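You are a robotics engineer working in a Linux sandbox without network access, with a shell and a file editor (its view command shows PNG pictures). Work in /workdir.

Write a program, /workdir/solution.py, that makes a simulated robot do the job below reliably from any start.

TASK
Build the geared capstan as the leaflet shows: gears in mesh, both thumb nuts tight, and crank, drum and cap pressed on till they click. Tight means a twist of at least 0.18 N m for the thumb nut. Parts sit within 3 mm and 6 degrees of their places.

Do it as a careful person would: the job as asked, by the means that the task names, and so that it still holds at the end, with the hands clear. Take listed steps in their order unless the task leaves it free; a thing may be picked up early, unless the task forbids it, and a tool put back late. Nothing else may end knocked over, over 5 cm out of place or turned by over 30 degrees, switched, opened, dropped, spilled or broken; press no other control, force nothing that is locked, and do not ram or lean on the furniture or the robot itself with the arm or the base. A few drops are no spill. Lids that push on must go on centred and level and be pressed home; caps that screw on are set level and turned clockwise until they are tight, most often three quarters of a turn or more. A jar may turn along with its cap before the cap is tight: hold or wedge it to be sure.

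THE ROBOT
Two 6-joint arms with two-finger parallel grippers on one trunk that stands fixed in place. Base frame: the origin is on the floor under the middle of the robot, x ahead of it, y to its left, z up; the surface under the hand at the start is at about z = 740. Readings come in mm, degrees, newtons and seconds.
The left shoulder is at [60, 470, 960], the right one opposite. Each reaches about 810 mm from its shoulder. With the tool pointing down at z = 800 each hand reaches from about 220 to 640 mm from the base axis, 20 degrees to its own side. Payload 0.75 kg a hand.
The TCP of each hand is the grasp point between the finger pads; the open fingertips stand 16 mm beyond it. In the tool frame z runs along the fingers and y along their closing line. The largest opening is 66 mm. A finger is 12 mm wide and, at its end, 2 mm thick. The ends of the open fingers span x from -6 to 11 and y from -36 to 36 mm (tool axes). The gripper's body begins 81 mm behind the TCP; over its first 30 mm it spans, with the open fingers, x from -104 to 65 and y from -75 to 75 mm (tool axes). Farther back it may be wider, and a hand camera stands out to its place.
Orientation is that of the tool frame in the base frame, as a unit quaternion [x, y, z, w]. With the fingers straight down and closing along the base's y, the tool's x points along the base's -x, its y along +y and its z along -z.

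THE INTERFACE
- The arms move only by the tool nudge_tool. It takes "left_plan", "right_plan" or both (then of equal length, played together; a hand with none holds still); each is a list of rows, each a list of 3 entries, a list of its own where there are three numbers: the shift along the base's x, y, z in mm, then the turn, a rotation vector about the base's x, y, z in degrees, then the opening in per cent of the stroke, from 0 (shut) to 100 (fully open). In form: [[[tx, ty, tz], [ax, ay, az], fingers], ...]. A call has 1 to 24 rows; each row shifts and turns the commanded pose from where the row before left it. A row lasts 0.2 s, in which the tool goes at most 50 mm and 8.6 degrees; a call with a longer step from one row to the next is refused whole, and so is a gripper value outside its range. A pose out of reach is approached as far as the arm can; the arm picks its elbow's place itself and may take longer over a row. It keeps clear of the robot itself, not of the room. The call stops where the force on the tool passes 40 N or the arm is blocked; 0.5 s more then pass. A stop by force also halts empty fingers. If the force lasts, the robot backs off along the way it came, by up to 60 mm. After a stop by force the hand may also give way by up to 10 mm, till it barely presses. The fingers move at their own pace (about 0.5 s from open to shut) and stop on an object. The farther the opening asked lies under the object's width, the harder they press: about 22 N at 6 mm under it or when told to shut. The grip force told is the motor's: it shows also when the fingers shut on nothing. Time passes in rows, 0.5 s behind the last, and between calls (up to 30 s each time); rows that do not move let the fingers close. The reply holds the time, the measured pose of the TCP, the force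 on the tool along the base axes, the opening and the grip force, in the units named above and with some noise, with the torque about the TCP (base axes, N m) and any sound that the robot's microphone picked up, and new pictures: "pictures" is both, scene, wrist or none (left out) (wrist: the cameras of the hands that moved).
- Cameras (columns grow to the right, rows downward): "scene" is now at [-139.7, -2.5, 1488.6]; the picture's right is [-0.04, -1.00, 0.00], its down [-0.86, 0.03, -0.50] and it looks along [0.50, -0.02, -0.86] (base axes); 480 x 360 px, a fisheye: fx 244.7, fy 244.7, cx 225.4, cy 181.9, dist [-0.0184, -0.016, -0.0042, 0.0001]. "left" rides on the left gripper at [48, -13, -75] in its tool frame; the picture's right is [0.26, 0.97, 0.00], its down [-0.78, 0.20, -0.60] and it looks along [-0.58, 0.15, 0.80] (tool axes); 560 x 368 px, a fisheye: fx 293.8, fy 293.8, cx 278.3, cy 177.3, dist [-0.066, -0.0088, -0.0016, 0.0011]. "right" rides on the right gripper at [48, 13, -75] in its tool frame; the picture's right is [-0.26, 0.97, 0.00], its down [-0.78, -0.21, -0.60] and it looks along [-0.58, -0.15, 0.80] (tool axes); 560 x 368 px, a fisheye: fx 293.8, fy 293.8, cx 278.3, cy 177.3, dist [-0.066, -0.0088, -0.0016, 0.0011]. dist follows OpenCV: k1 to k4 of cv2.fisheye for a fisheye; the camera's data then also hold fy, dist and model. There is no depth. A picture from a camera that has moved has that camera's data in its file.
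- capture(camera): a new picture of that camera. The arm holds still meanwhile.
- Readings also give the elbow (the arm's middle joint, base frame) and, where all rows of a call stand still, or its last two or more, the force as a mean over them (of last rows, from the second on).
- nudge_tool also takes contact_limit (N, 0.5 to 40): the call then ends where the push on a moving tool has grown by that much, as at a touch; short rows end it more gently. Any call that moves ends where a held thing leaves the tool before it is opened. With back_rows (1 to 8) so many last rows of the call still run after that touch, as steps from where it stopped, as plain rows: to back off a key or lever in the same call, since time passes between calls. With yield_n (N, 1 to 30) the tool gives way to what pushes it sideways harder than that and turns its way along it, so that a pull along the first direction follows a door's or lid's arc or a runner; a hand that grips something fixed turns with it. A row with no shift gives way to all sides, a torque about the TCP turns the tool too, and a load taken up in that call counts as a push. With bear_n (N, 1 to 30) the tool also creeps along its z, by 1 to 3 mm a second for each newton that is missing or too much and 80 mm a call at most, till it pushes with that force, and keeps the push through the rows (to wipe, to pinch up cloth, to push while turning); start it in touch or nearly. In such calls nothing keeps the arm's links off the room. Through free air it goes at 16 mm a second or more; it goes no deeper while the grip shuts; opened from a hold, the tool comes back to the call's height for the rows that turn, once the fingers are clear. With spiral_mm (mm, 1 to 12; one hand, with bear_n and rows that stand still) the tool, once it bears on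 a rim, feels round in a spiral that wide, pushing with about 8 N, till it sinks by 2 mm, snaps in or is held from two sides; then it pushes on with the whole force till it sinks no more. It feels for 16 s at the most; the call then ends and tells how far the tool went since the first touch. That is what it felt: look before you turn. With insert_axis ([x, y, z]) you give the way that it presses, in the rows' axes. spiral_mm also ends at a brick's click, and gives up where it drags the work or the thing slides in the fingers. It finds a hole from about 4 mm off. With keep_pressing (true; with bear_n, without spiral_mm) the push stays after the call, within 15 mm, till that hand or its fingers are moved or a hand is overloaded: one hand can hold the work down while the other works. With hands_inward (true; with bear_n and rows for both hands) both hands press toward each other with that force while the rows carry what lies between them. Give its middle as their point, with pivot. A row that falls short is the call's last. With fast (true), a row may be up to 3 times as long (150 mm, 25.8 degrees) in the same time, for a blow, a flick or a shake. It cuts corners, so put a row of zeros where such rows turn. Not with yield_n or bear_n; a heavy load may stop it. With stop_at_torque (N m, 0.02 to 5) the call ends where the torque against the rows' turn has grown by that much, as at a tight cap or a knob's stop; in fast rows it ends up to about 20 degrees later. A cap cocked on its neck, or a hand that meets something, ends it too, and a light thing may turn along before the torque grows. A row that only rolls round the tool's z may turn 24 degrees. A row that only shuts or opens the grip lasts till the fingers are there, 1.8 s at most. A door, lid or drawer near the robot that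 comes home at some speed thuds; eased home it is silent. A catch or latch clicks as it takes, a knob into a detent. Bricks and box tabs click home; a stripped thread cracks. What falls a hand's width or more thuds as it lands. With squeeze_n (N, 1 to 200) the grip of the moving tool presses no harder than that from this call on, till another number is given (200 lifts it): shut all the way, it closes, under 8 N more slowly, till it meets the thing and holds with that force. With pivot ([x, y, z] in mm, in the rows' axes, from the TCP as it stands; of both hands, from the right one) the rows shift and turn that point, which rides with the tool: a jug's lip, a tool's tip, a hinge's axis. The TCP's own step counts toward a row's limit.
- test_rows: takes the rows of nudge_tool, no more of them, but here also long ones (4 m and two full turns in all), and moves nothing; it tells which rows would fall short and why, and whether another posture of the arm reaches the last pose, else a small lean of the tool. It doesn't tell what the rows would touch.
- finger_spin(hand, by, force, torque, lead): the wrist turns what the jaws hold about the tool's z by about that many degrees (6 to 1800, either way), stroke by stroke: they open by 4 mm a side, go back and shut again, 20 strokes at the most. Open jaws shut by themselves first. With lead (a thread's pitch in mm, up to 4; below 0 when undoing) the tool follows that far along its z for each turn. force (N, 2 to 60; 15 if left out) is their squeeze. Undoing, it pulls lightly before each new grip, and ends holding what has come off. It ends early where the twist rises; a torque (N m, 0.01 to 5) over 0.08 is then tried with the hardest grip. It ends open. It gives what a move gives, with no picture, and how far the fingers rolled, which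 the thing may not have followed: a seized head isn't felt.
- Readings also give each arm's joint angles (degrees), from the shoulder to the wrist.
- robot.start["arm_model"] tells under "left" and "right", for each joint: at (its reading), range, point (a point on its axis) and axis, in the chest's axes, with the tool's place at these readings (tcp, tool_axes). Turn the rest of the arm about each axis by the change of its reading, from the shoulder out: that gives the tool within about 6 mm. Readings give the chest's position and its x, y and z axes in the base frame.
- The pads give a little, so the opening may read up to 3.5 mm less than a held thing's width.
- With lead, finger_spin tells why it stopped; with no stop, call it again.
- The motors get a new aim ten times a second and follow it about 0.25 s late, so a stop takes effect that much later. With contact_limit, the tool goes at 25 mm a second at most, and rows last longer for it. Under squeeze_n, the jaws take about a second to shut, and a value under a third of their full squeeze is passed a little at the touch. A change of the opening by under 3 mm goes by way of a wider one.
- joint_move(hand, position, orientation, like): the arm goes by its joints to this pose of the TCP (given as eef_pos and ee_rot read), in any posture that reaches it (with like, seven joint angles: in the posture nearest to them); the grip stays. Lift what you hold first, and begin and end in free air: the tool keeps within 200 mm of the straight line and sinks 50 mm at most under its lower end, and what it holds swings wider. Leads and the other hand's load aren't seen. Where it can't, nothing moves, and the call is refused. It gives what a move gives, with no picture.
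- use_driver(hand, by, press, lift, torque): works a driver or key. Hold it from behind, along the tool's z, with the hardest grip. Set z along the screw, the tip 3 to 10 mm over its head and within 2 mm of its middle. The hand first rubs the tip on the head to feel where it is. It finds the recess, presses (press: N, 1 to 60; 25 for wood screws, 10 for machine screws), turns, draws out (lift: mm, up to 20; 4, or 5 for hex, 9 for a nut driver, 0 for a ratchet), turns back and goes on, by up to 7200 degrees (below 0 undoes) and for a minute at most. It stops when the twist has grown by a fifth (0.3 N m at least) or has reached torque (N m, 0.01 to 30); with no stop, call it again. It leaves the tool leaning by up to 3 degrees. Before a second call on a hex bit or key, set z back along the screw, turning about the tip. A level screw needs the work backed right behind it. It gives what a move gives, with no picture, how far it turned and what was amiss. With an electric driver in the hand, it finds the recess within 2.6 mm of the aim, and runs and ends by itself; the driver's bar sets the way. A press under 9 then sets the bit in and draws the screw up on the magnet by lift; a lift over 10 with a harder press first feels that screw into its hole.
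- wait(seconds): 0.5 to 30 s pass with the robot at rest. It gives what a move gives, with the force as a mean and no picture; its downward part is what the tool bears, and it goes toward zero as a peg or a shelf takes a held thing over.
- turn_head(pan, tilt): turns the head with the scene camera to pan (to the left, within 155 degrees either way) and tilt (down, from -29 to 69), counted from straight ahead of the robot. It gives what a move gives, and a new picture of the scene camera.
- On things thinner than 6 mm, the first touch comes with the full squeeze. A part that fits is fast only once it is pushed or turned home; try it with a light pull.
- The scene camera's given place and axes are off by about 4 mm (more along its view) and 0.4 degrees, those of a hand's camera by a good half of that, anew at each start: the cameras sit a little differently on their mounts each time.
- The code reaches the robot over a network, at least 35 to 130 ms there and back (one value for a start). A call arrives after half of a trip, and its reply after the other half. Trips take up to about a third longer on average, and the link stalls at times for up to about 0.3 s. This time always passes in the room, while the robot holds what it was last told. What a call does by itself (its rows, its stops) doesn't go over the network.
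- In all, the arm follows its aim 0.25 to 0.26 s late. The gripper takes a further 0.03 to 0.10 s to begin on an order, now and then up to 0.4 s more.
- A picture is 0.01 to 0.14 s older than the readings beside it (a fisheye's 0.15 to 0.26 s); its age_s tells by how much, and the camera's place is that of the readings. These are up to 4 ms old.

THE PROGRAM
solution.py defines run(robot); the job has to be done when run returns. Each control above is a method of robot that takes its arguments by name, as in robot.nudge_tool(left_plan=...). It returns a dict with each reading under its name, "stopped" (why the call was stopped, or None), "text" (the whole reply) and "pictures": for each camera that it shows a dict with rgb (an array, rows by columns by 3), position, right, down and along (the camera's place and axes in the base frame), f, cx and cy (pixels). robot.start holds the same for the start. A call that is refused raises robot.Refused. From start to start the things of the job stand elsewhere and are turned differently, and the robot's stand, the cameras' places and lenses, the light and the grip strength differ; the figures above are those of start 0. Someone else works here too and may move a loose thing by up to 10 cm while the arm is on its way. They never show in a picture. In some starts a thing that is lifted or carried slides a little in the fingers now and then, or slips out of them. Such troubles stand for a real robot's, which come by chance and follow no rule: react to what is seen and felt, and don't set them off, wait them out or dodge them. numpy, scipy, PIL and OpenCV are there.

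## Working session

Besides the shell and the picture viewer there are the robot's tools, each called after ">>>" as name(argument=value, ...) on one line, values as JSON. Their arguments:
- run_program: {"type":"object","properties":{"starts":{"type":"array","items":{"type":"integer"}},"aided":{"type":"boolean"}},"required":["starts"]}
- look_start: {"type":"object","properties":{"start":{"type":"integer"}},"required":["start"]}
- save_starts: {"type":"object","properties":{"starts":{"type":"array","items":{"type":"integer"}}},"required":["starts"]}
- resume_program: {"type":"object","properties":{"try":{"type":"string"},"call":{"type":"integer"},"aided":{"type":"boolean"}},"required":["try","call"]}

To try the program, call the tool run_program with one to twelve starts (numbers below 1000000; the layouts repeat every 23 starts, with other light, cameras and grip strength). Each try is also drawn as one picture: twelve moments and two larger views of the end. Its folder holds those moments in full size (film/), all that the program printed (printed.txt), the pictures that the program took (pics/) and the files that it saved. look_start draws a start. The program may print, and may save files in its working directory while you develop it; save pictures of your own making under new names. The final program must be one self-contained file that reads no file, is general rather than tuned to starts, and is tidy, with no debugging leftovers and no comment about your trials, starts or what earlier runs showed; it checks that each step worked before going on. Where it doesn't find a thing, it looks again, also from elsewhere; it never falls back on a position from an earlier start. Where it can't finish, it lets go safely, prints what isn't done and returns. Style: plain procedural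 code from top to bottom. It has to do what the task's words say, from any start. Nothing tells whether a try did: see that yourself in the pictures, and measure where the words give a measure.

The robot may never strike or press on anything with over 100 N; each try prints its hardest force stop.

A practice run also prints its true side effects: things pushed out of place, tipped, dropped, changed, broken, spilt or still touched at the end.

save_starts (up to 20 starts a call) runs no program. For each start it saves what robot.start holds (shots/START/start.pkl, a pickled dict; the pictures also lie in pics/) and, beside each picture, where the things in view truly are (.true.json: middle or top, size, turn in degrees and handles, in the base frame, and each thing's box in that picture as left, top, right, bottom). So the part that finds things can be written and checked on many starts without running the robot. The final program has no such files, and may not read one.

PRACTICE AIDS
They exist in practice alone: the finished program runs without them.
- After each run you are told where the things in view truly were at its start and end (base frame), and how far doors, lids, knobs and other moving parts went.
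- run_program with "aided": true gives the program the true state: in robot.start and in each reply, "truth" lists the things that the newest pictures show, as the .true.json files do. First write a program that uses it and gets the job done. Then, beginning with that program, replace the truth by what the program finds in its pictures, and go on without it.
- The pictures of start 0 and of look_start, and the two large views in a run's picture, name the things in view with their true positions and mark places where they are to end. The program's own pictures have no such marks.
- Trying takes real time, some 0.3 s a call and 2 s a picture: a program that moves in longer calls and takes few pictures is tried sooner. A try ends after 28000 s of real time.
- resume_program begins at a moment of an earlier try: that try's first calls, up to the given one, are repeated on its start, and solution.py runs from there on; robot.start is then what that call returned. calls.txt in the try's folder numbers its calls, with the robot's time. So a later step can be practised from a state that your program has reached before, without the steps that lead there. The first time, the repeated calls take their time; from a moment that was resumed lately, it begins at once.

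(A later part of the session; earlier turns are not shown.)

>>> run_program(starts=[2306,2321,2311,2319,2314,2304,2313,2316,2312,2301,2308,2315], aided=true)

```text
start 2306: the program ran to its end; ended at 1347 s after 796 calls; force stops 0; side effects: none; picture: runs/057_start2306/film.png
truly, at the start (base frame, mm): double gear middle [387.0, 557.0, 750.0], turned 18.0 degrees; double gear middle [674.0, 244.0, 750.0], turned 24.0 degrees; output gear middle [586.0, -147.0, 755.0], turned 128.0 degrees; long spacer middle [614.0, 383.0, 751.0], turned -173.0 degrees; bridge pillar middle [473.0, 307.0, 757.0], turned -90.0 degrees; bridge pillar middle [710.0, 331.0, 757.0], turned -18.0 degrees; bridge bar middle [413.0, 229.0, 744.0], turned 92.0 degrees; thumb nut middle [425.0, -201.0, 747.0], turned -110.0 degrees; thumb nut middle [589.0, -29.0, 747.0], turned 77.0 degrees; hand crank middle [647.0, 51.0, 754.0], turned 4.0 degrees; capstan drum middle [453.0, -29.0, 763.0], turned 129.0 degrees; drum cap middle [654.0, -54.0, 748.0], turned -131.0 degrees; launch motor middle [371.0, -260.0, 750.0], turned -96.0 degrees; capstan bedplate middle [545.0, 200.0, 775.0], turned -90.0 degrees; launch battery middle [445.0, -270.0, 750.0], turned -86.0 degrees; steering servo middle [365.0, -350.0, 753.0], turned -82.0 degrees
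truly, at the end (base frame, mm): double gear middle [523.0, 225.0, 762.0], turned -139.0 degrees; double gear middle [517.0, 190.0, 773.0], turned -97.0 degrees; output gear middle [511.0, 154.0, 789.0], turned 51.0 degrees; long spacer middle [510.0, 154.0, 763.0], turned 57.0 degrees; bridge pillar middle [503.0, 109.0, 769.0], turned -170.0 degrees; bridge bar middle [520.0, 208.0, 790.0], turned -100.0 degrees; thumb nut middle [503.0, 109.0, 802.0], turned 74.0 degrees; thumb nut middle [536.0, 306.0, 802.0], turned -172.0 degrees; hand crank middle [529.0, 261.0, 812.0], turned -4.0 degrees; capstan drum middle [511.0, 154.0, 820.0], turned 80.0 degrees; drum cap middle [511.0, 154.0, 844.0], turned -147.0 degrees; steering servo middle [365.0, -350.0, 753.0], turned -82.0 degrees; main deck middle [395.0, -535.0, 758.0], turned -88.0 degrees; trim weight middle [445.0, -365.0, 748.0], turned -95.0 degrees; launch motor middle [371.0, -260.0, 750.0], turned -96.0 degrees; launch battery middle [445.0, -270.0, 750.0], turned -86.0 degrees
Setback: the thumb nut is not where it was.
built

start 2321: the program ran to its end; ended at 1349 s after 774 calls; force stops 0; side effects: none; picture: runs/057_start2321/film.png
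truly, at the start (base frame, mm): drive pinion middle [439.0, 416.0, 766.0], turned -139.0 degrees; double gear middle [638.0, 293.0, 750.0], turned -97.0 degrees; double gear middle [634.0, -34.0, 750.0], turned -173.0 degrees; output gear middle [313.0, -73.0, 755.0], turned 151.0 degrees; short spacer middle [408.0, 3.0, 745.0], turned 122.0 degrees; long spacer middle [350.0, 157.0, 751.0], turned 2.0 degrees; bridge pillar middle [303.0, 281.0, 757.0], turned 81.0 degrees; bridge bar middle [399.0, 184.0, 744.0], turned 91.0 degrees; thumb nut middle [633.0, -252.0, 747.0], turned 5.0 degrees; thumb nut middle [593.0, -153.0, 747.0], turned 82.0 degrees; hand crank middle [500.0, -98.0, 754.0], turned -46.0 degrees; capstan drum middle [400.0, -189.0, 763.0], turned -67.0 degrees; drum cap middle [365.0, 3.0, 748.0], turned 59.0 degrees; capstan bedplate middle [495.0, 150.0, 775.0], turned -90.0 degrees; launch motor middle [321.0, -310.0, 750.0], turned -96.0 degrees; launch battery middle [395.0, -320.0, 750.0], turned -86.0 degrees
truly, at the end (base frame, mm): double gear middle [473.0, 186.0, 762.0], turned 162.0 degrees; double gear middle [468.0, 151.0, 773.0], turned -156.0 degrees; output gear middle [462.0, 115.0, 789.0], turned 81.0 degrees; long spacer middle [462.0, 115.0, 763.0], turned -88.0 degrees; bridge pillar middle [455.0, 70.0, 769.0], turned 137.0 degrees; bridge bar middle [470.0, 168.0, 790.0], turned 81.0 degrees; thumb nut middle [455.0, 70.0, 802.0], turned -58.0 degrees; thumb nut middle [486.0, 267.0, 802.0], turned -27.0 degrees; hand crank middle [479.0, 222.0, 812.0], turned -105.0 degrees; capstan drum middle [462.0, 115.0, 820.0], turned -114.0 degrees; drum cap middle [462.0, 115.0, 844.0], turned -29.0 degrees; steering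 servo middle [315.0, -400.0, 753.0], turned -82.0 degrees; launch motor middle [321.0, -310.0, 750.0], turned -96.0 degrees; trim weight middle [395.0, -415.0, 748.0], turned -95.0 degrees; main deck middle [345.0, -585.0, 758.0], turned -88.0 degrees; launch battery middle [395.0, -320.0, 750.0], turned -86.0 degrees
Setback: the thumb nut is not where it was.
built

start 2311: the program ran to its end; ended at 2219 s after 1130 calls; force stops 4, the hardest at 49 N; side effects: pl deck was pushed out of place; picture: runs/057_start2311/film.png
truly, at the start (base frame, mm): drive pinion middle [551.0, 285.0, 766.0], turned -87.0 degrees; double gear middle [643.0, 286.0, 750.0], turned 70.0 degrees; double gear middle [613.0, 25.0, 750.0], turned 27.0 degrees; output gear middle [562.0, -154.0, 755.0], turned 154.0 degrees; short spacer middle [457.0, 447.0, 745.0], turned -138.0 degrees; long spacer middle [319.0, 327.0, 751.0], turned 18.0 degrees; bridge pillar middle [395.0, 141.0, 757.0], turned -171.0 degrees; bridge pillar middle [300.0, 402.0, 757.0], turned -149.0 degrees; bridge bar middle [330.0, 95.0, 744.0], turned -96.0 degrees; thumb nut middle [498.0, -66.0, 747.0], turned 51.0 degrees; thumb nut middle [349.0, -166.0, 747.0], turned -90.0 degrees; hand crank middle [431.0, -272.0, 754.0], turned -180.0 degrees; capstan drum middle [403.0, -184.0, 763.0], turned -114.0 degrees; drum cap middle [393.0, 21.0, 748.0], turned 46.0 degrees; launch motor middle [320.0, -361.0, 750.0], turned -96.0 degrees; capstan bedplate middle [495.0, 100.0, 775.0], turned -90.0 degrees
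truly, at the end (base frame, mm): drive pinion middle [479.0, 180.0, 778.0], turned 144.0 degrees; double gear middle [468.0, 146.0, 762.0], turned -40.0 degrees; double gear middle [456.0, 112.0, 773.0], turned 155.0 degrees; output gear middle [445.0, 78.0, 789.0], turned 134.0 degrees; bridge pillar middle [430.0, 35.0, 769.0], turned 79.0 degrees; bridge pillar middle [493.0, 224.0, 769.0], turned 81.0 degrees; bridge bar middle [462.0, 130.0, 790.0], turned -108.0 degrees; thumb nut middle [494.0, 224.0, 802.0], turned -77.0 degrees; hand crank middle [479.0, 180.0, 812.0], turned 116.0 degrees; capstan drum middle [445.0, 78.0, 820.0], turned 170.0 degrees; drum cap middle [372.0, 28.0, 748.0], turned 58.0 degrees; steering servo middle [306.0, -447.0, 753.0], turned -87.0 degrees; launch motor middle [320.0, -361.0, 750.0], turned -96.0 degrees; main deck middle [381.0, -544.0, 774.0], turned -74.0 degrees; launch battery middle [395.0, -370.0, 750.0], turned -86.0 degrees; deck bollard middle [490.0, -450.0, 750.0], turned -90.0 degrees
Setback: the cap is not where it was.
Setback: the right arm was stopped: stopped in row 2 (right hand): the force on the tool passed its limit at 43 N (the readings are from after the stop); the commanded pose is now the measured one.
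Setback: the right arm was stopped: stopped in row 2 (right hand): the force on the tool passed its limit at 49 N (the readings are from after the stop); the commanded pose is now the measured one.
Setback: the right arm was stopped: stopped in row 2 (right hand): the force on the tool passed its limit at 40 N (the readings are from after the stop); the commanded pose is now the measured one.
Setback: the right arm was stopped: stopped in row 2 (right hand): the force on the tool passed its limit at 40 N (the readings are from after the stop); the commanded pose is now the measured one.
Setback: the cap has slipped out of the fingers.
Setback: the cap is not to be found.
Setback: the cap is not to be found.
Setback: the cap is not to be found.
Setback: the cap is not to be found.
cap the cap is not to be found

start 2319: the program ran to its end; ended at 1296 s after 744 calls; force stops 0; side effects: none; picture: runs/057_start2319/film.png
truly, at the start (base frame, mm): drive pinion middle [606.0, 60.0, 766.0], turned -40.0 degrees; double gear middle [323.0, 493.0, 750.0], turned 48.0 degrees; double gear middle [513.0, -163.0, 750.0], turned 58.0 degrees; output gear middle [397.0, -271.0, 755.0], turned 144.0 degrees; short spacer middle [510.0, 293.0, 745.0], turned -82.0 degrees; long spacer middle [386.0, 75.0, 751.0], turned 35.0 degrees; bridge pillar middle [595.0, 287.0, 757.0], turned -129.0 degrees; bridge pillar middle [423.0, 26.0, 757.0], turned 66.0 degrees; bridge bar middle [355.0, 227.0, 744.0], turned 72.0 degrees; thumb nut middle [313.0, 49.0, 747.0], turned 111.0 degrees; thumb nut middle [338.0, -78.0, 747.0], turned -24.0 degrees; hand crank middle [524.0, -313.0, 754.0], turned -81.0 degrees; capstan drum middle [415.0, -174.0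, 763.0], turned -99.0 degrees; drum cap middle [310.0, -246.0, 748.0], turned -160.0 degrees; capstan bedplate middle [495.0, 100.0, 775.0], turned -90.0 degrees; launch motor middle [320.0, -361.0, 750.0], turned -96.0 degrees
truly, at the end (base frame, mm): double gear middle [462.0, 133.0, 762.0], turned -123.0 degrees; double gear middle [450.0, 99.0, 773.0], turned -43.0 degrees; output gear middle [437.0, 65.0, 789.0], turned 93.0 degrees; bridge pillar middle [420.0, 22.0, 769.0], turned 90.0 degrees; bridge bar middle [456.0, 116.0, 790.0], turned -111.0 degrees; thumb nut middle [492.0, 209.0, 802.0], turned -7.0 degrees; thumb nut middle [420.0, 22.0, 802.0], turned -129.0 degrees; hand crank middle [475.0, 166.0, 812.0], turned -172.0 degrees; capstan drum middle [437.0, 65.0, 820.0], turned -164.0 degrees; drum cap middle [437.0, 65.0, 844.0], turned 147.0 degrees; steering servo middle [315.0, -450.0, 753.0], turned -82.0 degrees; launch motor middle [320.0, -361.0, 750.0], turned -96.0 degrees; trim weight middle [395.0, -465.0, 748.0], turned -95.0 degrees; launch battery middle [395.0, -370.0, 750.0], turned -86.0 degrees; main deck middle [345.0, -635.0, 758.0], turned -88.0 degrees; deck bollard middle [490.0, -450.0, 750.0], turned -90.0 degrees
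built

start 2314: the program ran to its end; ended at 1324 s after 775 calls; force stops 0; side effects: none; picture: runs/057_start2314/film.png
truly, at the start (base frame, mm): drive pinion middle [594.0, 349.0, 766.0], turned -159.0 degrees; double gear middle [556.0, 164.0, 750.0], turned -29.0 degrees; double gear middle [599.0, -313.0, 750.0], turned -55.0 degrees; output gear middle [490.0, -275.0, 755.0], turned -77.0 degrees; short spacer middle [485.0, 294.0, 745.0], turned -26.0 degrees; bridge pillar middle [441.0, 337.0, 757.0], turned -69.0 degrees; bridge pillar middle [510.0, 507.0, 757.0], turned -49.0 degrees; bridge bar middle [305.0, 158.0, 744.0], turned 107.0 degrees; thumb nut middle [346.0, -84.0, 747.0], turned -134.0 degrees; thumb nut middle [385.0, -239.0, 747.0], turned -56.0 degrees; hand crank middle [591.0, 0.0, 754.0], turned -116.0 degrees; capstan drum middle [314.0, -259.0, 763.0], turned -111.0 degrees; drum cap middle [357.0, -162.0, 748.0], turned -34.0 degrees; capstan bedplate middle [445.0, 100.0, 775.0], turned -90.0 degrees; capstan leaflet middle [750.0, 170.0, 873.0], turned -93.0 degrees; launch motor middle [271.0, -360.0, 750.0], turned -96.0 degrees
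truly, at the end (base frame, mm): double gear middle [425.0, 141.0, 762.0], turned -111.0 degrees; double gear middle [418.0, 106.0, 773.0], turned -110.0 degrees; output gear middle [411.0, 71.0, 789.0], turned -114.0 degrees; bridge pillar middle [402.0, 26.0, 769.0], turned 169.0 degrees; bridge bar middle [422.0, 124.0, 790.0], turned 78.0 degrees; thumb nut middle [442.0, 222.0, 802.0], turned 130.0 degrees; thumb nut middle [402.0, 26.0, 802.0], turned -115.0 degrees; hand crank middle [433.0, 177.0, 812.0], turned 66.0 degrees; capstan drum middle [411.0, 71.0, 820.0], turned -154.0 degrees; drum cap middle [411.0, 71.0, 844.0], turned -101.0 degrees; steering servo middle [265.0, -450.0, 753.0], turned -82.0 degrees; launch motor middle [271.0, -360.0, 750.0], turned -96.0 degrees; trim weight middle [345.0, -465.0, 748.0], turned -95.0 degrees; launch battery middle [345.0, -370.0, 750.0], turned -86.0 degrees; deck bollard middle [440.0, -450.0, 750.0], turned -90.0 degrees; deck bollard middle [440.0, -370.0, 750.0], turned -90.0 degrees
built

start 2304: the program ran to its end; ended at 1319 s after 754 calls; force stops 0; side effects: none; picture: runs/057_start2304/film.png
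truly, at the start (base frame, mm): drive pinion middle [582.0, 219.0, 766.0], turned 122.0 degrees; double gear middle [602.0, 315.0, 750.0], turned -180.0 degrees; double gear middle [341.0, -26.0, 750.0], turned 30.0 degrees; output gear middle [386.0, -118.0, 755.0], turned 180.0 degrees; short spacer middle [284.0, -11.0, 745.0], turned 88.0 degrees; long spacer middle [392.0, 397.0, 751.0], turned 93.0 degrees; bridge pillar middle [653.0, 330.0, 757.0], turned 171.0 degrees; bridge pillar middle [424.0, 283.0, 757.0], turned 30.0 degrees; bridge bar middle [294.0, 141.0, 744.0], turned -119.0 degrees; thumb nut middle [598.0, 28.0, 747.0], turned 23.0 degrees; thumb nut middle [445.0, -191.0, 747.0], turned -62.0 degrees; hand crank middle [280.0, -226.0, 754.0], turned -15.0 degrees; capstan drum middle [517.0, -100.0, 763.0], turned 34.0 degrees; drum cap middle [329.0, -108.0, 748.0], turned -100.0 degrees; capstan bedplate middle [445.0, 100.0, 775.0], turned -90.0 degrees; launch motor middle [270.0, -361.0, 750.0], turned -96.0 degrees
truly, at the end (base frame, mm): drive pinion middle [432.0, 172.0, 778.0], turned 7.0 degrees; double gear middle [424.0, 137.0, 762.0], turned -111.0 degrees; double gear middle [417.0, 101.0, 773.0], turned -171.0 degrees; output gear middle [410.0, 66.0, 789.0], turned 111.0 degrees; bridge pillar middle [400.0, 21.0, 769.0], turned 64.0 degrees; bridge bar middle [420.0, 120.0, 790.0], turned 78.0 degrees; thumb nut middle [442.0, 217.0, 802.0], turned -179.0 degrees; thumb nut middle [400.0, 21.0, 802.0], turned -156.0 degrees; hand crank middle [432.0, 172.0, 812.0], turned -68.0 degrees; capstan drum middle [410.0, 66.0, 820.0], turned -19.0 degrees; drum cap middle [410.0, 66.0, 844.0], turned -169.0 degrees; steering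 servo middle [265.0, -450.0, 753.0], turned -82.0 degrees; launch motor middle [270.0, -361.0, 750.0], turned -96.0 degrees; trim weight middle [345.0, -465.0, 748.0], turned -95.0 degrees; launch battery middle [345.0, -370.0, 750.0], turned -86.0 degrees; deck bollard middle [440.0, -450.0, 750.0], turned -90.0 degrees
Setback: the pinion is not where it was.
built

start 2313: the program ran to its end; ended at 1366 s after 780 calls; force stops 0; side effects: none; picture: runs/057_start2313/film.png
truly, at the start (base frame, mm): drive pinion middle [554.0, 96.0, 766.0], turned -169.0 degrees; double gear middle [265.0, 190.0, 750.0], turned -146.0 degrees; double gear middle [535.0, -209.0, 750.0], turned -10.0 degrees; output gear middle [392.0, -79.0, 755.0], turned -114.0 degrees; short spacer middle [558.0, 378.0, 745.0], turned 10.0 degrees; long spacer middle [419.0, 313.0, 751.0], turned -5.0 degrees; bridge pillar middle [525.0, 179.0, 757.0], turned -117.0 degrees; bridge pillar middle [456.0, 349.0, 757.0], turned 6.0 degrees; bridge bar middle [307.0, 9.0, 744.0], turned 91.0 degrees; thumb nut middle [563.0, 47.0, 747.0], turned 177.0 degrees; thumb nut middle [358.0, -156.0, 747.0], turned 94.0 degrees; hand crank middle [548.0, -121.0, 754.0], turned 100.0 degrees; capstan drum middle [361.0, -259.0, 763.0], turned -79.0 degrees; drum cap middle [412.0, -150.0, 748.0], turned -142.0 degrees; capstan bedplate middle [445.0, 100.0, 775.0], turned -90.0 degrees; launch battery middle [345.0, -370.0, 750.0], turned -86.0 degrees
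truly, at the end (base frame, mm): double gear middle [430.0, 138.0, 762.0], turned 132.0 degrees; double gear middle [422.0, 103.0, 773.0], turned -56.0 degrees; output gear middle [415.0, 68.0, 789.0], turned -108.0 degrees; bridge pillar middle [406.0, 23.0, 769.0], turned 131.0 degrees; bridge bar middle [426.0, 121.0, 790.0], turned 78.0 degrees; thumb nut middle [446.0, 219.0, 802.0], turned 74.0 degrees; thumb nut middle [406.0, 23.0, 802.0], turned 13.0 degrees; hand crank middle [436.0, 173.0, 812.0], turned -2.0 degrees; capstan drum middle [415.0, 68.0, 820.0], turned -112.0 degrees; drum cap middle [415.0, 68.0, 844.0], turned 135.0 degrees; steering servo middle [265.0, -450.0, 753.0], turned -82.0 degrees; launch motor middle [271.0, -360.0, 750.0], turned -96.0 degrees; trim weight middle [345.0, -465.0, 748.0], turned -95.0 degrees; launch battery middle [345.0, -370.0, 750.0], turned -86.0 degrees; deck bollard middle [440.0, -450.0, 750.0], turned -90.0 degrees; deck bollard middle [440.0, -370.0, 750.0], turned -90.0 degrees
Setback: the crank is not where it was.
built

start 2316: the program ran to its end; ended at 1234 s after 705 calls; force stops 0; side effects: none; picture: runs/057_start2316/film.png
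truly, at the start (base frame, mm): drive pinion middle [386.0, 273.0, 766.0], turned -55.0 degrees; double gear middle [298.0, 458.0, 750.0], turned -129.0 degrees; double gear middle [422.0, -137.0, 750.0], turned 66.0 degrees; output gear middle [598.0, -203.0, 755.0], turned 85.0 degrees; short spacer middle [251.0, 340.0, 745.0], turned -56.0 degrees; long spacer middle [594.0, 287.0, 751.0], turned 152.0 degrees; bridge pillar middle [452.0, 388.0, 757.0], turned 136.0 degrees; bridge pillar middle [371.0, 178.0, 757.0], turned 89.0 degrees; bridge bar middle [252.0, 87.0, 744.0], turned -96.0 degrees; thumb nut middle [427.0, -282.0, 747.0], turned 39.0 degrees; thumb nut middle [320.0, -5.0, 747.0], turned -115.0 degrees; hand crank middle [564.0, 111.0, 754.0], turned 134.0 degrees; capstan drum middle [333.0, -84.0, 763.0], turned -122.0 degrees; drum cap middle [540.0, -24.0, 748.0], turned -20.0 degrees; capstan bedplate middle [445.0, 100.0, 775.0], turned -90.0 degrees; launch motor middle [270.0, -361.0, 750.0], turned -96.0 degrees
truly, at the end (base frame, mm): double gear middle [424.0, 135.0, 762.0], turned 98.0 degrees; double gear middle [416.0, 100.0, 773.0], turned -52.0 degrees; output gear middle [408.0, 64.0, 789.0], turned 52.0 degrees; bridge pillar middle [398.0, 20.0, 769.0], turned -3.0 degrees; bridge bar middle [421.0, 116.0, 790.0], turned -103.0 degrees; thumb nut middle [398.0, 20.0, 802.0], turned -22.0 degrees; thumb nut middle [443.0, 214.0, 802.0], turned 150.0 degrees; hand crank middle [433.0, 170.0, 812.0], turned 20.0 degrees; capstan drum middle [408.0, 64.0, 820.0], turned 170.0 degrees; drum cap middle [408.0, 64.0, 844.0], turned -68.0 degrees; steering servo middle [265.0, -450.0, 753.0], turned -82.0 degrees; launch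 motor middle [270.0, -361.0, 750.0], turned -96.0 degrees; trim weight middle [345.0, -465.0, 748.0], turned -95.0 degrees; launch battery middle [345.0, -370.0, 750.0], turned -86.0 degrees; deck bollard middle [440.0, -450.0, 750.0], turned -90.0 degrees; deck bollard middle [440.0, -370.0, 750.0], turned -90.0 degrees
Setback: the bridge bar sits too high.
built

start 2312: the program ran to its end; ended at 1342 s after 746 calls; force stops 0; side effects: none; picture: runs/057_start2312/film.png
truly, at the start (base frame, mm): drive pinion middle [405.0, 324.0, 766.0], turned 120.0 degrees; double gear middle [342.0, 482.0, 750.0], turned 79.0 degrees; double gear middle [522.0, -232.0, 750.0], turned 74.0 degrees; output gear middle [606.0, 119.0, 755.0], turned 105.0 degrees; short spacer middle [588.0, 177.0, 745.0], turned -19.0 degrees; long spacer middle [595.0, 469.0, 751.0], turned 0.0 degrees; bridge pillar middle [347.0, 362.0, 757.0], turned 111.0 degrees; bridge pillar middle [368.0, 36.0, 757.0], turned -100.0 degrees; bridge bar middle [320.0, 194.0, 744.0], turned -84.0 degrees; thumb nut middle [348.0, -155.0, 747.0], turned -56.0 degrees; thumb nut middle [365.0, -10.0, 747.0], turned -176.0 degrees; hand crank middle [415.0, -85.0, 754.0], turned 180.0 degrees; capstan drum middle [370.0, -259.0, 763.0], turned -104.0 degrees; drum cap middle [574.0, -31.0, 748.0], turned -4.0 degrees; capstan bedplate middle [445.0, 100.0, 775.0], turned -90.0 degrees; launch battery middle [345.0, -370.0, 750.0], turned -86.0 degrees
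truly, at the end (base frame, mm): double gear middle [425.0, 131.0, 762.0], turned -85.0 degrees; double gear middle [418.0, 96.0, 773.0], turned 13.0 degrees; output gear middle [411.0, 61.0, 789.0], turned -7.0 degrees; bridge pillar middle [402.0, 16.0, 769.0], turned 169.0 degrees; bridge bar middle [421.0, 115.0, 790.0], turned -101.0 degrees; thumb nut middle [402.0, 16.0, 802.0], turned -158.0 degrees; thumb nut middle [441.0, 212.0, 802.0], turned -161.0 degrees; hand crank middle [432.0, 167.0, 812.0], turned 103.0 degrees; capstan drum middle [411.0, 61.0, 820.0], turned -132.0 degrees; drum cap middle [411.0, 61.0, 844.0], turned -4.0 degrees; steering servo middle [265.0, -450.0, 753.0], turned -82.0 degrees; launch motor middle [270.0, -361.0, 750.0], turned -96.0 degrees; trim weight middle [345.0, -465.0, 748.0], turned -95.0 degrees; launch battery middle [345.0, -370.0, 750.0], turned -86.0 degrees; deck bollard middle [440.0, -450.0, 750.0], turned -90.0 degrees; deck bollard middle [440.0, -370.0, 750.0], turned -90.0 degrees
built

start 2301: the program ran to its end; ended at 1309 s after 747 calls; force stops 0; side effects: none; picture: runs/057_start2301/film.png
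truly, at the start (base frame, mm): drive pinion middle [469.0, 331.0, 766.0], turned -40.0 degrees; double gear middle [673.0, 385.0, 750.0], turned 44.0 degrees; double gear middle [635.0, -294.0, 750.0], turned -172.0 degrees; output gear middle [525.0, -263.0, 755.0], turned -122.0 degrees; short spacer middle [294.0, 252.0, 745.0], turned -142.0 degrees; long spacer middle [352.0, 81.0, 751.0], turned -167.0 degrees; bridge pillar middle [319.0, 359.0, 757.0], turned -46.0 degrees; bridge bar middle [288.0, 84.0, 744.0], turned -95.0 degrees; thumb nut middle [253.0, -188.0, 747.0], turned -63.0 degrees; thumb nut middle [537.0, -133.0, 747.0], turned -94.0 degrees; hand crank middle [464.0, -115.0, 754.0], turned -147.0 degrees; capstan drum middle [593.0, 74.0, 763.0], turned 38.0 degrees; drum cap middle [553.0, -56.0, 748.0], turned -59.0 degrees; capstan bedplate middle [445.0, 100.0, 775.0], turned -90.0 degrees; launch battery middle [345.0, -370.0, 750.0], turned -86.0 degrees; launch motor middle [271.0, -360.0, 750.0], turned -96.0 degrees
truly, at the end (base frame, mm): drive pinion middle [432.0, 175.0, 778.0], turned -172.0 degrees; double gear middle [426.0, 140.0, 762.0], turned -80.0 degrees; double gear middle [418.0, 105.0, 773.0], turned 109.0 degrees; output gear middle [411.0, 69.0, 789.0], turned 20.0 degrees; bridge pillar middle [401.0, 25.0, 769.0], turned 89.0 degrees; bridge bar middle [421.0, 123.0, 790.0], turned -102.0 degrees; thumb nut middle [401.0, 24.0, 802.0], turned 154.0 degrees; hand crank middle [432.0, 175.0, 812.0], turned 160.0 degrees; capstan drum middle [411.0, 69.0, 820.0], turned 17.0 degrees; drum cap middle [411.0, 69.0, 844.0], turned -112.0 degrees; steering servo middle [265.0, -450.0, 753.0], turned -82.0 degrees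; trim weight middle [345.0, -465.0, 748.0], turned -95.0 degrees; launch motor middle [271.0, -360.0, 750.0], turned -96.0 degrees; launch battery middle [345.0, -370.0, 750.0], turned -86.0 degrees; deck bollard middle [440.0, -450.0, 750.0], turned -90.0 degrees; deck bollard middle [440.0, -370.0, 750.0], turned -90.0 degrees
built

start 2308: the program ran to its end; ended at 1229 s after 727 calls; force stops 0; side effects: none; picture: runs/057_start2308/film.png
truly, at the start (base frame, mm): drive pinion middle [413.0, 479.0, 766.0], turned 143.0 degrees; double gear middle [271.0, 341.0, 750.0], turned -67.0 degrees; double gear middle [643.0, -102.0, 750.0], turned -96.0 degrees; output gear middle [344.0, -83.0, 755.0], turned 125.0 degrees; short spacer middle [347.0, 207.0, 745.0], turned 117.0 degrees; long spacer middle [409.0, 363.0, 751.0], turned -129.0 degrees; bridge pillar middle [520.0, 133.0, 757.0], turned -34.0 degrees; bridge pillar middle [327.0, 422.0, 757.0], turned -36.0 degrees; bridge bar middle [288.0, 135.0, 744.0], turned -90.0 degrees; thumb nut middle [591.0, -309.0, 747.0], turned 4.0 degrees; thumb nut middle [343.0, 57.0, 747.0], turned -12.0 degrees; hand crank middle [448.0, -242.0, 754.0], turned 2.0 degrees; capstan drum middle [456.0, -133.0, 763.0], turned -96.0 degrees; drum cap middle [526.0, -101.0, 748.0], turned -37.0 degrees; capstan bedplate middle [445.0, 100.0, 775.0], turned -90.0 degrees; launch battery middle [345.0, -370.0, 750.0], turned -86.0 degrees
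truly, at the end (base frame, mm): drive pinion middle [431.0, 171.0, 778.0], turned 5.0 degrees; double gear middle [424.0, 135.0, 762.0], turned -172.0 degrees; double gear middle [417.0, 100.0, 773.0], turned -20.0 degrees; output gear middle [409.0, 65.0, 789.0], turned 52.0 degrees; bridge pillar middle [400.0, 20.0, 769.0], turned 94.0 degrees; bridge bar middle [421.0, 119.0, 790.0], turned -102.0 degrees; thumb nut middle [400.0, 20.0, 802.0], turned -71.0 degrees; thumb nut middle [441.0, 216.0, 802.0], turned -121.0 degrees; hand crank middle [431.0, 171.0, 812.0], turned -31.0 degrees; capstan drum middle [409.0, 65.0, 820.0], turned -157.0 degrees; drum cap middle [409.0, 65.0, 844.0], turned -120.0 degrees; steering servo middle [265.0, -450.0, 753.0], turned -82.0 degrees; trim weight middle [345.0, -465.0, 748.0], turned -95.0 degrees; launch motor middle [271.0, -360.0, 750.0], turned -96.0 degrees; launch battery middle [345.0, -370.0, 750.0], turned -86.0 degrees; deck bollard middle [440.0, -450.0, 750.0], turned -90.0 degrees
built

start 2315: the program ran to its end; ended at 1214 s after 704 calls; force stops 0; side effects: none; picture: runs/057_start2315/film.png
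truly, at the start (base frame, mm): drive pinion middle [315.0, 461.0, 766.0], turned -87.0 degrees; double gear middle [546.0, 259.0, 750.0], turned 171.0 degrees; double gear middle [263.0, -55.0, 750.0], turned -26.0 degrees; output gear middle [547.0, 129.0, 755.0], turned -167.0 degrees; short spacer middle [362.0, 59.0, 745.0], turned 15.0 degrees; long spacer middle [480.0, 280.0, 751.0], turned 135.0 degrees; bridge pillar middle [440.0, 327.0, 757.0], turned 57.0 degrees; bridge pillar middle [505.0, 353.0, 757.0], turned 33.0 degrees; bridge bar middle [297.0, 190.0, 744.0], turned -90.0 degrees; thumb nut middle [657.0, -217.0, 747.0], turned 94.0 degrees; thumb nut middle [529.0, 40.0, 747.0], turned -165.0 degrees; hand crank middle [519.0, -146.0, 754.0], turned 95.0 degrees; capstan drum middle [447.0, -230.0, 763.0], turned -106.0 degrees; drum cap middle [366.0, -247.0, 748.0], turned 170.0 degrees; capstan bedplate middle [445.0, 100.0, 775.0], turned -90.0 degrees; launch motor middle [270.0, -361.0, 750.0], turned -96.0 degrees
truly, at the end (base frame, mm): drive pinion middle [432.0, 170.0, 778.0], turned 126.0 degrees; double gear middle [426.0, 135.0, 762.0], turned 60.0 degrees; double gear middle [419.0, 99.0, 773.0], turned -138.0 degrees; output gear middle [413.0, 64.0, 789.0], turned 100.0 degrees; bridge pillar middle [405.0, 19.0, 769.0], turned -88.0 degrees; bridge bar middle [422.0, 118.0, 790.0], turned -100.0 degrees; thumb nut middle [405.0, 19.0, 802.0], turned 32.0 degrees; thumb nut middle [440.0, 216.0, 802.0], turned -170.0 degrees; hand crank middle [432.0, 170.0, 812.0], turned 55.0 degrees; capstan drum middle [413.0, 64.0, 820.0], turned -137.0 degrees; drum cap middle [413.0, 64.0, 844.0], turned 129.0 degrees; steering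 servo middle [265.0, -450.0, 753.0], turned -82.0 degrees; launch motor middle [270.0, -361.0, 750.0], turned -96.0 degrees; trim weight middle [345.0, -465.0, 748.0], turned -95.0 degrees; launch battery middle [345.0, -370.0, 750.0], turned -86.0 degrees; deck bollard middle [440.0, -450.0, 750.0], turned -90.0 degrees
built
```

```bash
cd /workdir; cp dev/final_055.py solution.py; grep -n "cap" runs/057_start2311/notes.txt | head -5; sed -n '/===== cap/,$p' runs/057_start2311/notes.txt | cut -c1-260 | head -70; cat src/65_survey.py
```

```text
18:[69] is cap 0.79 [390.75  23.44]
343:[691] ===== cap 1215.6
345:[694] hover cap 0.25 0.14 [-13.53   4.11  -0.21]
346:[694] SETBACK the cap is not where it was
351:[763] is cap 0.28 [ 345.86 -545.89]
[691] ===== cap 1215.6
[691] checkpoint
[694] hover cap 0.25 0.14 [-13.53   4.11  -0.21]
[694] SETBACK the cap is not where it was
[697] plate 0.98 0.93 480.49 [-0.04  0.88  0.65  0.07  0.08 -0.08]
[697] views 155 [('left', array([241.,  34., 917.])), ('left', array([261., 116., 917.])), ('left', array([371., 169., 917.])), ('left', array([350.,  60., 917.]))]
[705] views 570 [('left', array([416.,  18., 924.])), ('left', array([411., -54., 948.])), ('left', array([280., 301., 917.])), ('left', array([533., 171., 920.])), ('left', array([ 248., -109.,  938.])), ('left', array([444., 358., 917.]))]
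[717] views 2009 [('right', array([ 604., -377.,  916.])), ('right', array([ 486., -433.,  916.])), ('left', array([368., 414., 917.])), ('right', array([ 613., -494.,  916.])), ('left', array([686., 439., 947.])), ('right', array([ 240., -417.,  916.])), ('ri
[763] is cap 0.28 [ 345.86 -545.89]
[766] hover cap 0.26 0.21 [-1.85 -8.88 -0.17]
[768] hover cap 0.37 0.31 [ 0.3   2.27 -0.21]
[770] touch down 8.96 37.7
[775] at grasp cap 0.22 0.13 [-0.46 -3.85  0.11] [-0.29  0.63  9.78  0.26 -0.05 -0.39]
[776] !! [] stopped in row 2 (right hand): the force on the tool passed its limit at 43 N (the readings are from after the stop); the commanded pose is now the measured one
[776] SETBACK the right arm was stopped: stopped in row 2 (right hand): the force on the tool passed its limit at 43 N (the readings are from after the stop); the commanded pose is now the measured one
[780] plate 0.99 0.91 482.22 [-0.55 -0.04 -0.26  0.03  0.09  0.08]
[783] hover cap 0.33 0.27 [ 1.72  4.26 -0.26]
[785] touch down 8.87 33.9
[792] at grasp cap 0.21 0.14 [-0.25 -2.59 -0.4 ] [ 0.61  0.12  9.27  0.02 -0.04  0.51]
[793] !! [] stopped in row 2 (right hand): the force on the tool passed its limit at 49 N (the readings are from after the stop); the commanded pose is now the measured one
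[793] SETBACK the right arm was stopped: stopped in row 2 (right hand): the force on the tool passed its limit at 49 N (the readings are from after the stop); the commanded pose is now the measured one
[797] plate 0.98 0.89 480.92 [ 0.09 -0.16 -0.21  0.    0.03  0.05]
[800] hover cap 0.37 0.29 [ 0.2   0.91 -0.14]
[802] touch down 8.86 36.3
[808] at grasp cap 0.28 0.12 [ 1.09 -6.21  0.67] [ 0.59  0.4   9.58  0.1  -0.15  0.27]
[809] !! [] stopped in row 2 (right hand): the force on the tool passed its limit at 40 N (the readings are from after the stop); the commanded pose is now the measured one
[809] SETBACK the right arm was stopped: stopped in row 2 (right hand): the force on the tool passed its limit at 40 N (the readings are from after the stop); the commanded pose is now the measured one
[813] plate 0.98 0.9 474.76 [ 0.24  0.02 -0.04  0.01  0.06 -0.05]
[816] hover cap 0.49 0.21 [ 6.61 12.05 -0.04]
[818] hover cap 0.33 0.27 [-3.27 -8.98  0.09]
[820] hover cap 0.33 0.25 [ 0.74 -1.94 -0.22]
[822] touch down 8.98 35.8
[828] at grasp cap 0.28 0.12 [-0.01 -5.78 -0.1 ] [-0.49  0.71  9.72  0.08  0.12  0.67]
[829] !! [] stopped in row 2 (right hand): the force on the tool passed its limit at 40 N (the readings are from after the stop); the commanded pose is now the measured one
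[829] SETBACK the right arm was stopped: stopped in row 2 (right hand): the force on the tool passed its limit at 40 N (the readings are from after the stop); the commanded pose is now the measured one
[833] plate 0.99 0.91 484.14 [-0.25 -0.03 -0.07  0.02  0.03 -0.13]
[836] hover cap 0.33 0.27 [ 5.57  5.11 -0.04]
[838] hover cap 0.27 0.18 [ 0.88 -2.64  0.02]
[840] touch down 9.09 33.0
[846] at grasp cap 0.35 0.13 [ 1.52 -5.61  0.97] [-1.    0.17 10.62  0.19  0.36 -0.33]
[847] touch down 8.14 36.6
[854] at grasp cap 0.33 0.13 [ 2.23 -5.42 -0.11] [ 0.84  1.03  8.89  0.36 -0.1  -0.01]
[855] width 19.5
[856] way cap 2 3.0 [80, 103, 100, 98, 98, 99, 101, 105, 54]
[857] !! [] stopped in row 13 (right hand): the held thing left the tool; the commanded pose is now the measured one
[857] SETBACK the cap has slipped out of the fingers
[862] plate 0.98 0.91 474.83 [ 0.25  0.37 -0.19  0.02  0.05  0.04]
[862] views 163 [('right', array([ 240., -384.,  916.])), ('right', array([ 246., -546.,  916.])), ('right', array([ 306., -434.,  916.])), ('right', array([ 307., -548.,  916.]))]
[871] views 595 [('left', array([337., -61., 929.])), ('right', array([ 538., -410.,  916.])), ('right', array([ 426., -433.,  916.])), ('right', array([ 599., -353.,  916.])), ('left', array([ 235., -121.,  943.])), ('left', array([486., -78., 961.])), ('righ
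[886] views 1829 [('left', array([359., 196., 917.])), ('left', array([502., 357., 917.])), ('left', array([265., 418., 917.])), ('left', array([511.,  81., 929.])), ('right', array([ 684., -376.,  947.])), ('left', array([350.,  60., 917.])), ('left', array([
[926] SETBACK the cap is not to be found
[928] plate 0.99 0.92 487.76 [ 0.32 -0.03 -0.11 -0.08  0.07  0.06]
[928] views 163 [('right', array([ 240., -384.,  916.])), ('right', array([ 246., -546.,  916.])), ('right', array([ 364., -603.,  916.])), ('right', array([ 299., -414.,  916.]))]
[937] views 595 [('right', array([ 478., -410.,  916.])), ('left', array([337., -61., 929.])), ('right', array([ 599., -353.,  916.])), ('right', array([ 371., -488.,  916.])), ('left', array([422., -56., 941.])), ('right', array([ 423., -379.,  916.])), ('rig
[953] views 1829 [('left', array([359., 196., 917.])), ('left', array([502., 357., 917.])), ('left', array([265., 418., 917.])), ('left', array([511.,  81., 929.])), ('left', array([300.,  30., 917.])), ('right', array([ 684., -376.,  947.])), ('left', array([
[991] SETBACK the cap is not to be found
[993] plate 0.99 0.93 490.09 [-0.32 -0.35 -0.35 -0.09  0.1  -0.03]
[993] views 163 [('right', array([ 240., -384.,  916.])), ('right', array([ 246., -546.,  916.])), ('right', array([ 303., -362.,  916.])), ('right', array([ 297., -465.,  916.]))]
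[1002] views 595 [('right', array([ 478., -410.,  916.])), ('right', array([ 380., -438.,  916.])), ('right', array([ 598., -409.,  916.])), ('left', array([ 127., -212.,  962.])), ('right', array([ 299., -568.,  916.])), ('right', array([ 625., -465.,  923.])
[1017] views 1829 [('left', array([359., 196., 917.])), ('left', array([299.,  88., 917.])), ('left', array([573., 196., 922.])), ('left', array([483., 302., 917.])), ('left', array([459.,  29., 929.])), ('right', array([ 658., -258.,  936.])), ('left', array(
[1060] SETBACK the cap is not to be found
[1062] plate 0.98 0.92 484.2 [-0.18  0.38 -0.18 -0.03  0.1   0.04]
[1062] views 163 [('right', array([ 240., -384.,  916.])), ('right', array([ 246., -546.,  916.])), ('right', array([ 306., -434.,  916.])), ('right', array([ 359., -326.,  916.]))]
[1071] views 595 [('right', array([ 538., -410.,  916.])), ('left', array([337., -61., 929.])), ('right', array([ 426., -433.,  916.])), ('right', array([ 359., -413.,  916.])), ('right', array([ 483., -378.,  916.])), ('left', array([ 230., -148.,  948.])), (
[1086] views 1829 [('left', array([359., 196., 917.])), ('left', array([502., 357., 917.])), ('left', array([265., 418., 917.])), ('left', array([478., 117., 920.])), ('right', array([ 684., -376.,  947.])), ('left', array([300.,  30., 917.])), ('right', array
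[1128] SETBACK the cap is not to be found
[1128] TROUBLE the cap is not to be found


# ---------------------------------------------------------------- finding the parts

CLUTTER_LEVELS = 4, 12, 20, 30, 42, 56, 75, 100, 140, 200, 270


def shows(view, spots):
    """Which spots the view has in plain sight, from near and from above."""
    rays = spots - view.frame[:3, 3]
    return (length(rays) < np.minimum(440, -1.75 * rays[..., 2])) & ~pick(view.unsure,
                                                                         project(view, spots))


def plan_views(job, spots, views):
    """Few poses from which, with the views at hand, each spot is seen from two places."""
    options, columns = [], obstacles(job)
    targets = spots[np.all(np.round(cells_of(spots)) % 12 == 0, axis=1)]
    for arm in job.arms:
        blank = Record(**{**vars(arm.sample), "unsure": grown(arm.sample.blind, 18)})
        points = hand_points(arm, FULL_OPENING)
        for target, yaw in product(targets, np.array([-60, -15, 30]) * arm.side * DEG):
            tool = viewpoint(arm, target, yaw, 0, 0, 250)
            if tool is not None and clearance(carry(tool, points), columns) > 25:
                options.append((arm, tool, shows(seen_from(blank, tool @ arm.mount), spots)))
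    wanted, plan = 2 - sum(shows(view, spots) for view in views) + np.zeros(len(spots)), []
    while options:
        gains = [np.maximum(wanted, 0) @ seen * (1 if arm is job.builder else 0.75)
                 for arm, _, seen in options]
        if max(gains) < 8:
            break
        arm, tool, seen = options[np.argmax(gains)]
        plan.append((arm, tool))
        wanted -= seen
        options = [option for option in options if length(option[1][:3, 3] - tool[:3, 3]) > 60]
    return plan


def look_around(job, region, views):
    """Adds to the views until they cover a region of the table."""
    spots = GRID[::4, ::4][region[::4, ::4]]
    behind = carry(inverse(job.leaflet.frame), spots)
    spots = spots[(behind[:, 0] < -110) | (np.abs(behind[:, 1]) > 230)]
    spots = spots[np.any(np.abs(carry(inverse(job.plate.frame), spots))[:, :2] > [55, 133], axis=1)]
    plan = plan_views(job, spots, views)
    job.note("views", len(spots), [(arm.name, tool[:3, 3].round()) for arm, tool in plan])
    for arm in job.arms[::-1]:
        tools = [tool for user, tool in plan if user is arm]
        while tools:
            make_way(job, arm)
            arm.opening = FULL_OPENING
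            here = true_tool(arm)[:3, 3]
            travel(job, arm, tools.pop(np.argmin([length(tool[:3, 3] - here) for tool in tools])))
            views.append(inspect(job, arm))


def weight_of(view, spots):
    return 1 / length(spots - view.frame[:3, 3]) ** 4


def map_clutter(job, views, region):
    """Notes as clutter what no known thing explains and the views do not see through."""
    unexplained = [np.where(grown(height_map(view, placed(job)) > 0, 5), HIDDEN, view.colours)
                   for view in views]
    standing = region & grown(job.table, -5)
    for level, top in zip(CLUTTER_LEVELS, CLUTTER_LEVELS[1:]):
        spots, votes = GRID[standing] + level * UP, 0
        for view, colours in zip(views, unexplained):
            seen = pick(colours, project(view, spots))
            votes += weight_of(view, spots) * np.select([seen == HIDDEN, seen == WOOD], [0, -2], 1)
        if level == CLUTTER_LEVELS[0]:
            job.clutter[region] = 0
            standing[standing] = votes > 0
        else:
            broad = grown(grown(standing, -7), 10)[standing]
            standing[standing] = (votes > 0) | (votes == 0) & (broad | (level < 42))
        job.clutter[standing] = top


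def seeds(views, name):
    """The places on the table at which the views show patches of a part's size and colour."""
    points = skin(Record(name=name))
    height = 0.4 * points[:, 2].max()
    area = 2 * points[:, 0].max() * min(np.ptp(points, axis=0)[1:].max(), 40)
    found = []
    for view in views:
        for rows, columns in patches(grown(view.colours == COLOURS[name][0], 1), 30):
            spot = at_height(view, [columns.mean(), rows.mean()], TABLE + height)
            size = len(rows) * (length(spot - view.frame[:3, 3]) / view.focal) ** 2 / area
            if 0.25 < size < 4 and shows(view, spot):
                found.append((weight_of(view, spot), spot))
    places = []
    for _, spot in sorted(found, key=lambda seed: -seed[0]):
        if all(length(spot - place) > 12 for place in places):
            places.append(spot)
    return [on_table(*place[:2]) for place in places]


def bar_seed(views):
    votes, weights = 0, 1e-14
    for view in views:
        seen = pick(view.colours, project(view, GRID + 6 * UP))
        weight = weight_of(view, GRID) * (seen != HIDDEN)
        votes, weights = votes + weight * np.where(seen == PALE, 1, -1), weights + weight
    return find_oblong(votes / weights, "bridge bar")[1]


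def judge(job, views, name, frame):
    """Fits a part to the nearest views of a place; its score is how well they bear it out."""
    guess = Record(name=name, frame=frame, score=0)
    views = sorted((view for view in views if shows(view, frame[:3, 3])),
                   key=lambda view: -weight_of(view, frame[:3, 3]))
    fits = [locate(job, view, guess, 12) for view in views[:4]]
    if fits:
        places = np.array([fit.frame[:3, 3] for fit in fits])
        sides = np.array([view.arm.side for view in views[:4]])
        apart = length(places - places[:, None]) / np.where(sides == sides[:, None], 4.5, 11)
        support = [fit.score for fit in fits] / (1 + apart ** 4)
        guess.frame = fits[support.sum(axis=1).argmax()].frame
        guess.score = support.sum(axis=1).max() / (len(fits) + 0.3)
    return guess


def study_fixtures(job, views):
    """Places the leaflet better, and finds the plate's crank end by its yellow dot."""
    steps, dots = [np.zeros(6)], 0
    for view in views:
        guess = Record(name="leaflet", frame=search(view, job.leaflet, edge_layers(view, 3), 48, 4,
                                                    np.arange(-4, 5, 2) * DEG)[1])
        fit = fit_thing(view, guess, spread((5, 5, 0.5), (0.1, 0.1, 2)), (6, 3))
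        if fit.found > 0.5 and fit.extent > 200:
            steps.append(step_between(job.leaflet.frame, fit.frame))
        ends = carry(job.plate.frame, [[-35, 80.5, PLATE_TOP], [35, -80.5, PLATE_TOP]])
        pixels = project(view, ends)
        if not pick(view.blind, pixels).any():
            dots += np.sign(np.diff(tints(pick(view.image, pixels))[:, 2])[0])
    job.leaflet.frame = nudged(job.leaflet.frame, np.median(steps, axis=0))
    job.crank_end = 1 if dots >= 0 else -1
    job.note("dots", dots)


def identify(job, views, region):
    """Gives a place to each loose part that has none or was thought to be in the region."""
    def within(frame):
        return pick(region, cells_of(frame[:3, 3]))

    wanted = [part for part in job.parts
              if part.seat is None and (part.frame is None or within(part.frame))]
    for part in wanted:
        if part.frame is not None:
            part.last_place, part.frame = part.frame[:3, 3], None
    guesses = [judge(job, views, name, frame) for name in sorted({part.name for part in wanted})
               for frame in ([bar_seed(views)] if name == "bridge bar" else seeds(views, name))]
    for guess in sorted(guesses, key=lambda guess: -guess.score):
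        missing = [part for part in wanted if part.name == guess.name and part.frame is None]
        if missing and guess.score > 0.25 and all(
                length(other.frame[:2, 3] - guess.frame[:2, 3]) > 14 for other in placed(job)):
            missing[0].frame = guess.frame
            job.note("is", guess.name, guess.score, guess.frame[:2, 3])


def survey(job, middle, radius, views):
    """Looks over the table around a place, and finds the parts and the clutter there."""
    region = job.table & (length(GRID - middle) < radius)
    look_around(job, region, views)
    identify(job, views, region)
    map_clutter(job, views + [job.overview], region)


def find(job, part):
    """Looks for a part near the place where it was, and then farther and farther off."""
    place, views = job.plate.frame[:3, 3] if part.last_place is None else part.last_place, []
    names = [part.kind] + ["nut on edge"] * (part.kind == "thumb nut")
    for radius, name in product((160, 320, 1000), names):
        part.name = name
        survey(job, place, radius, views)
        if part.frame is not None:
            return
    raise Trouble(f"the {part.kind} is not to be found")
```

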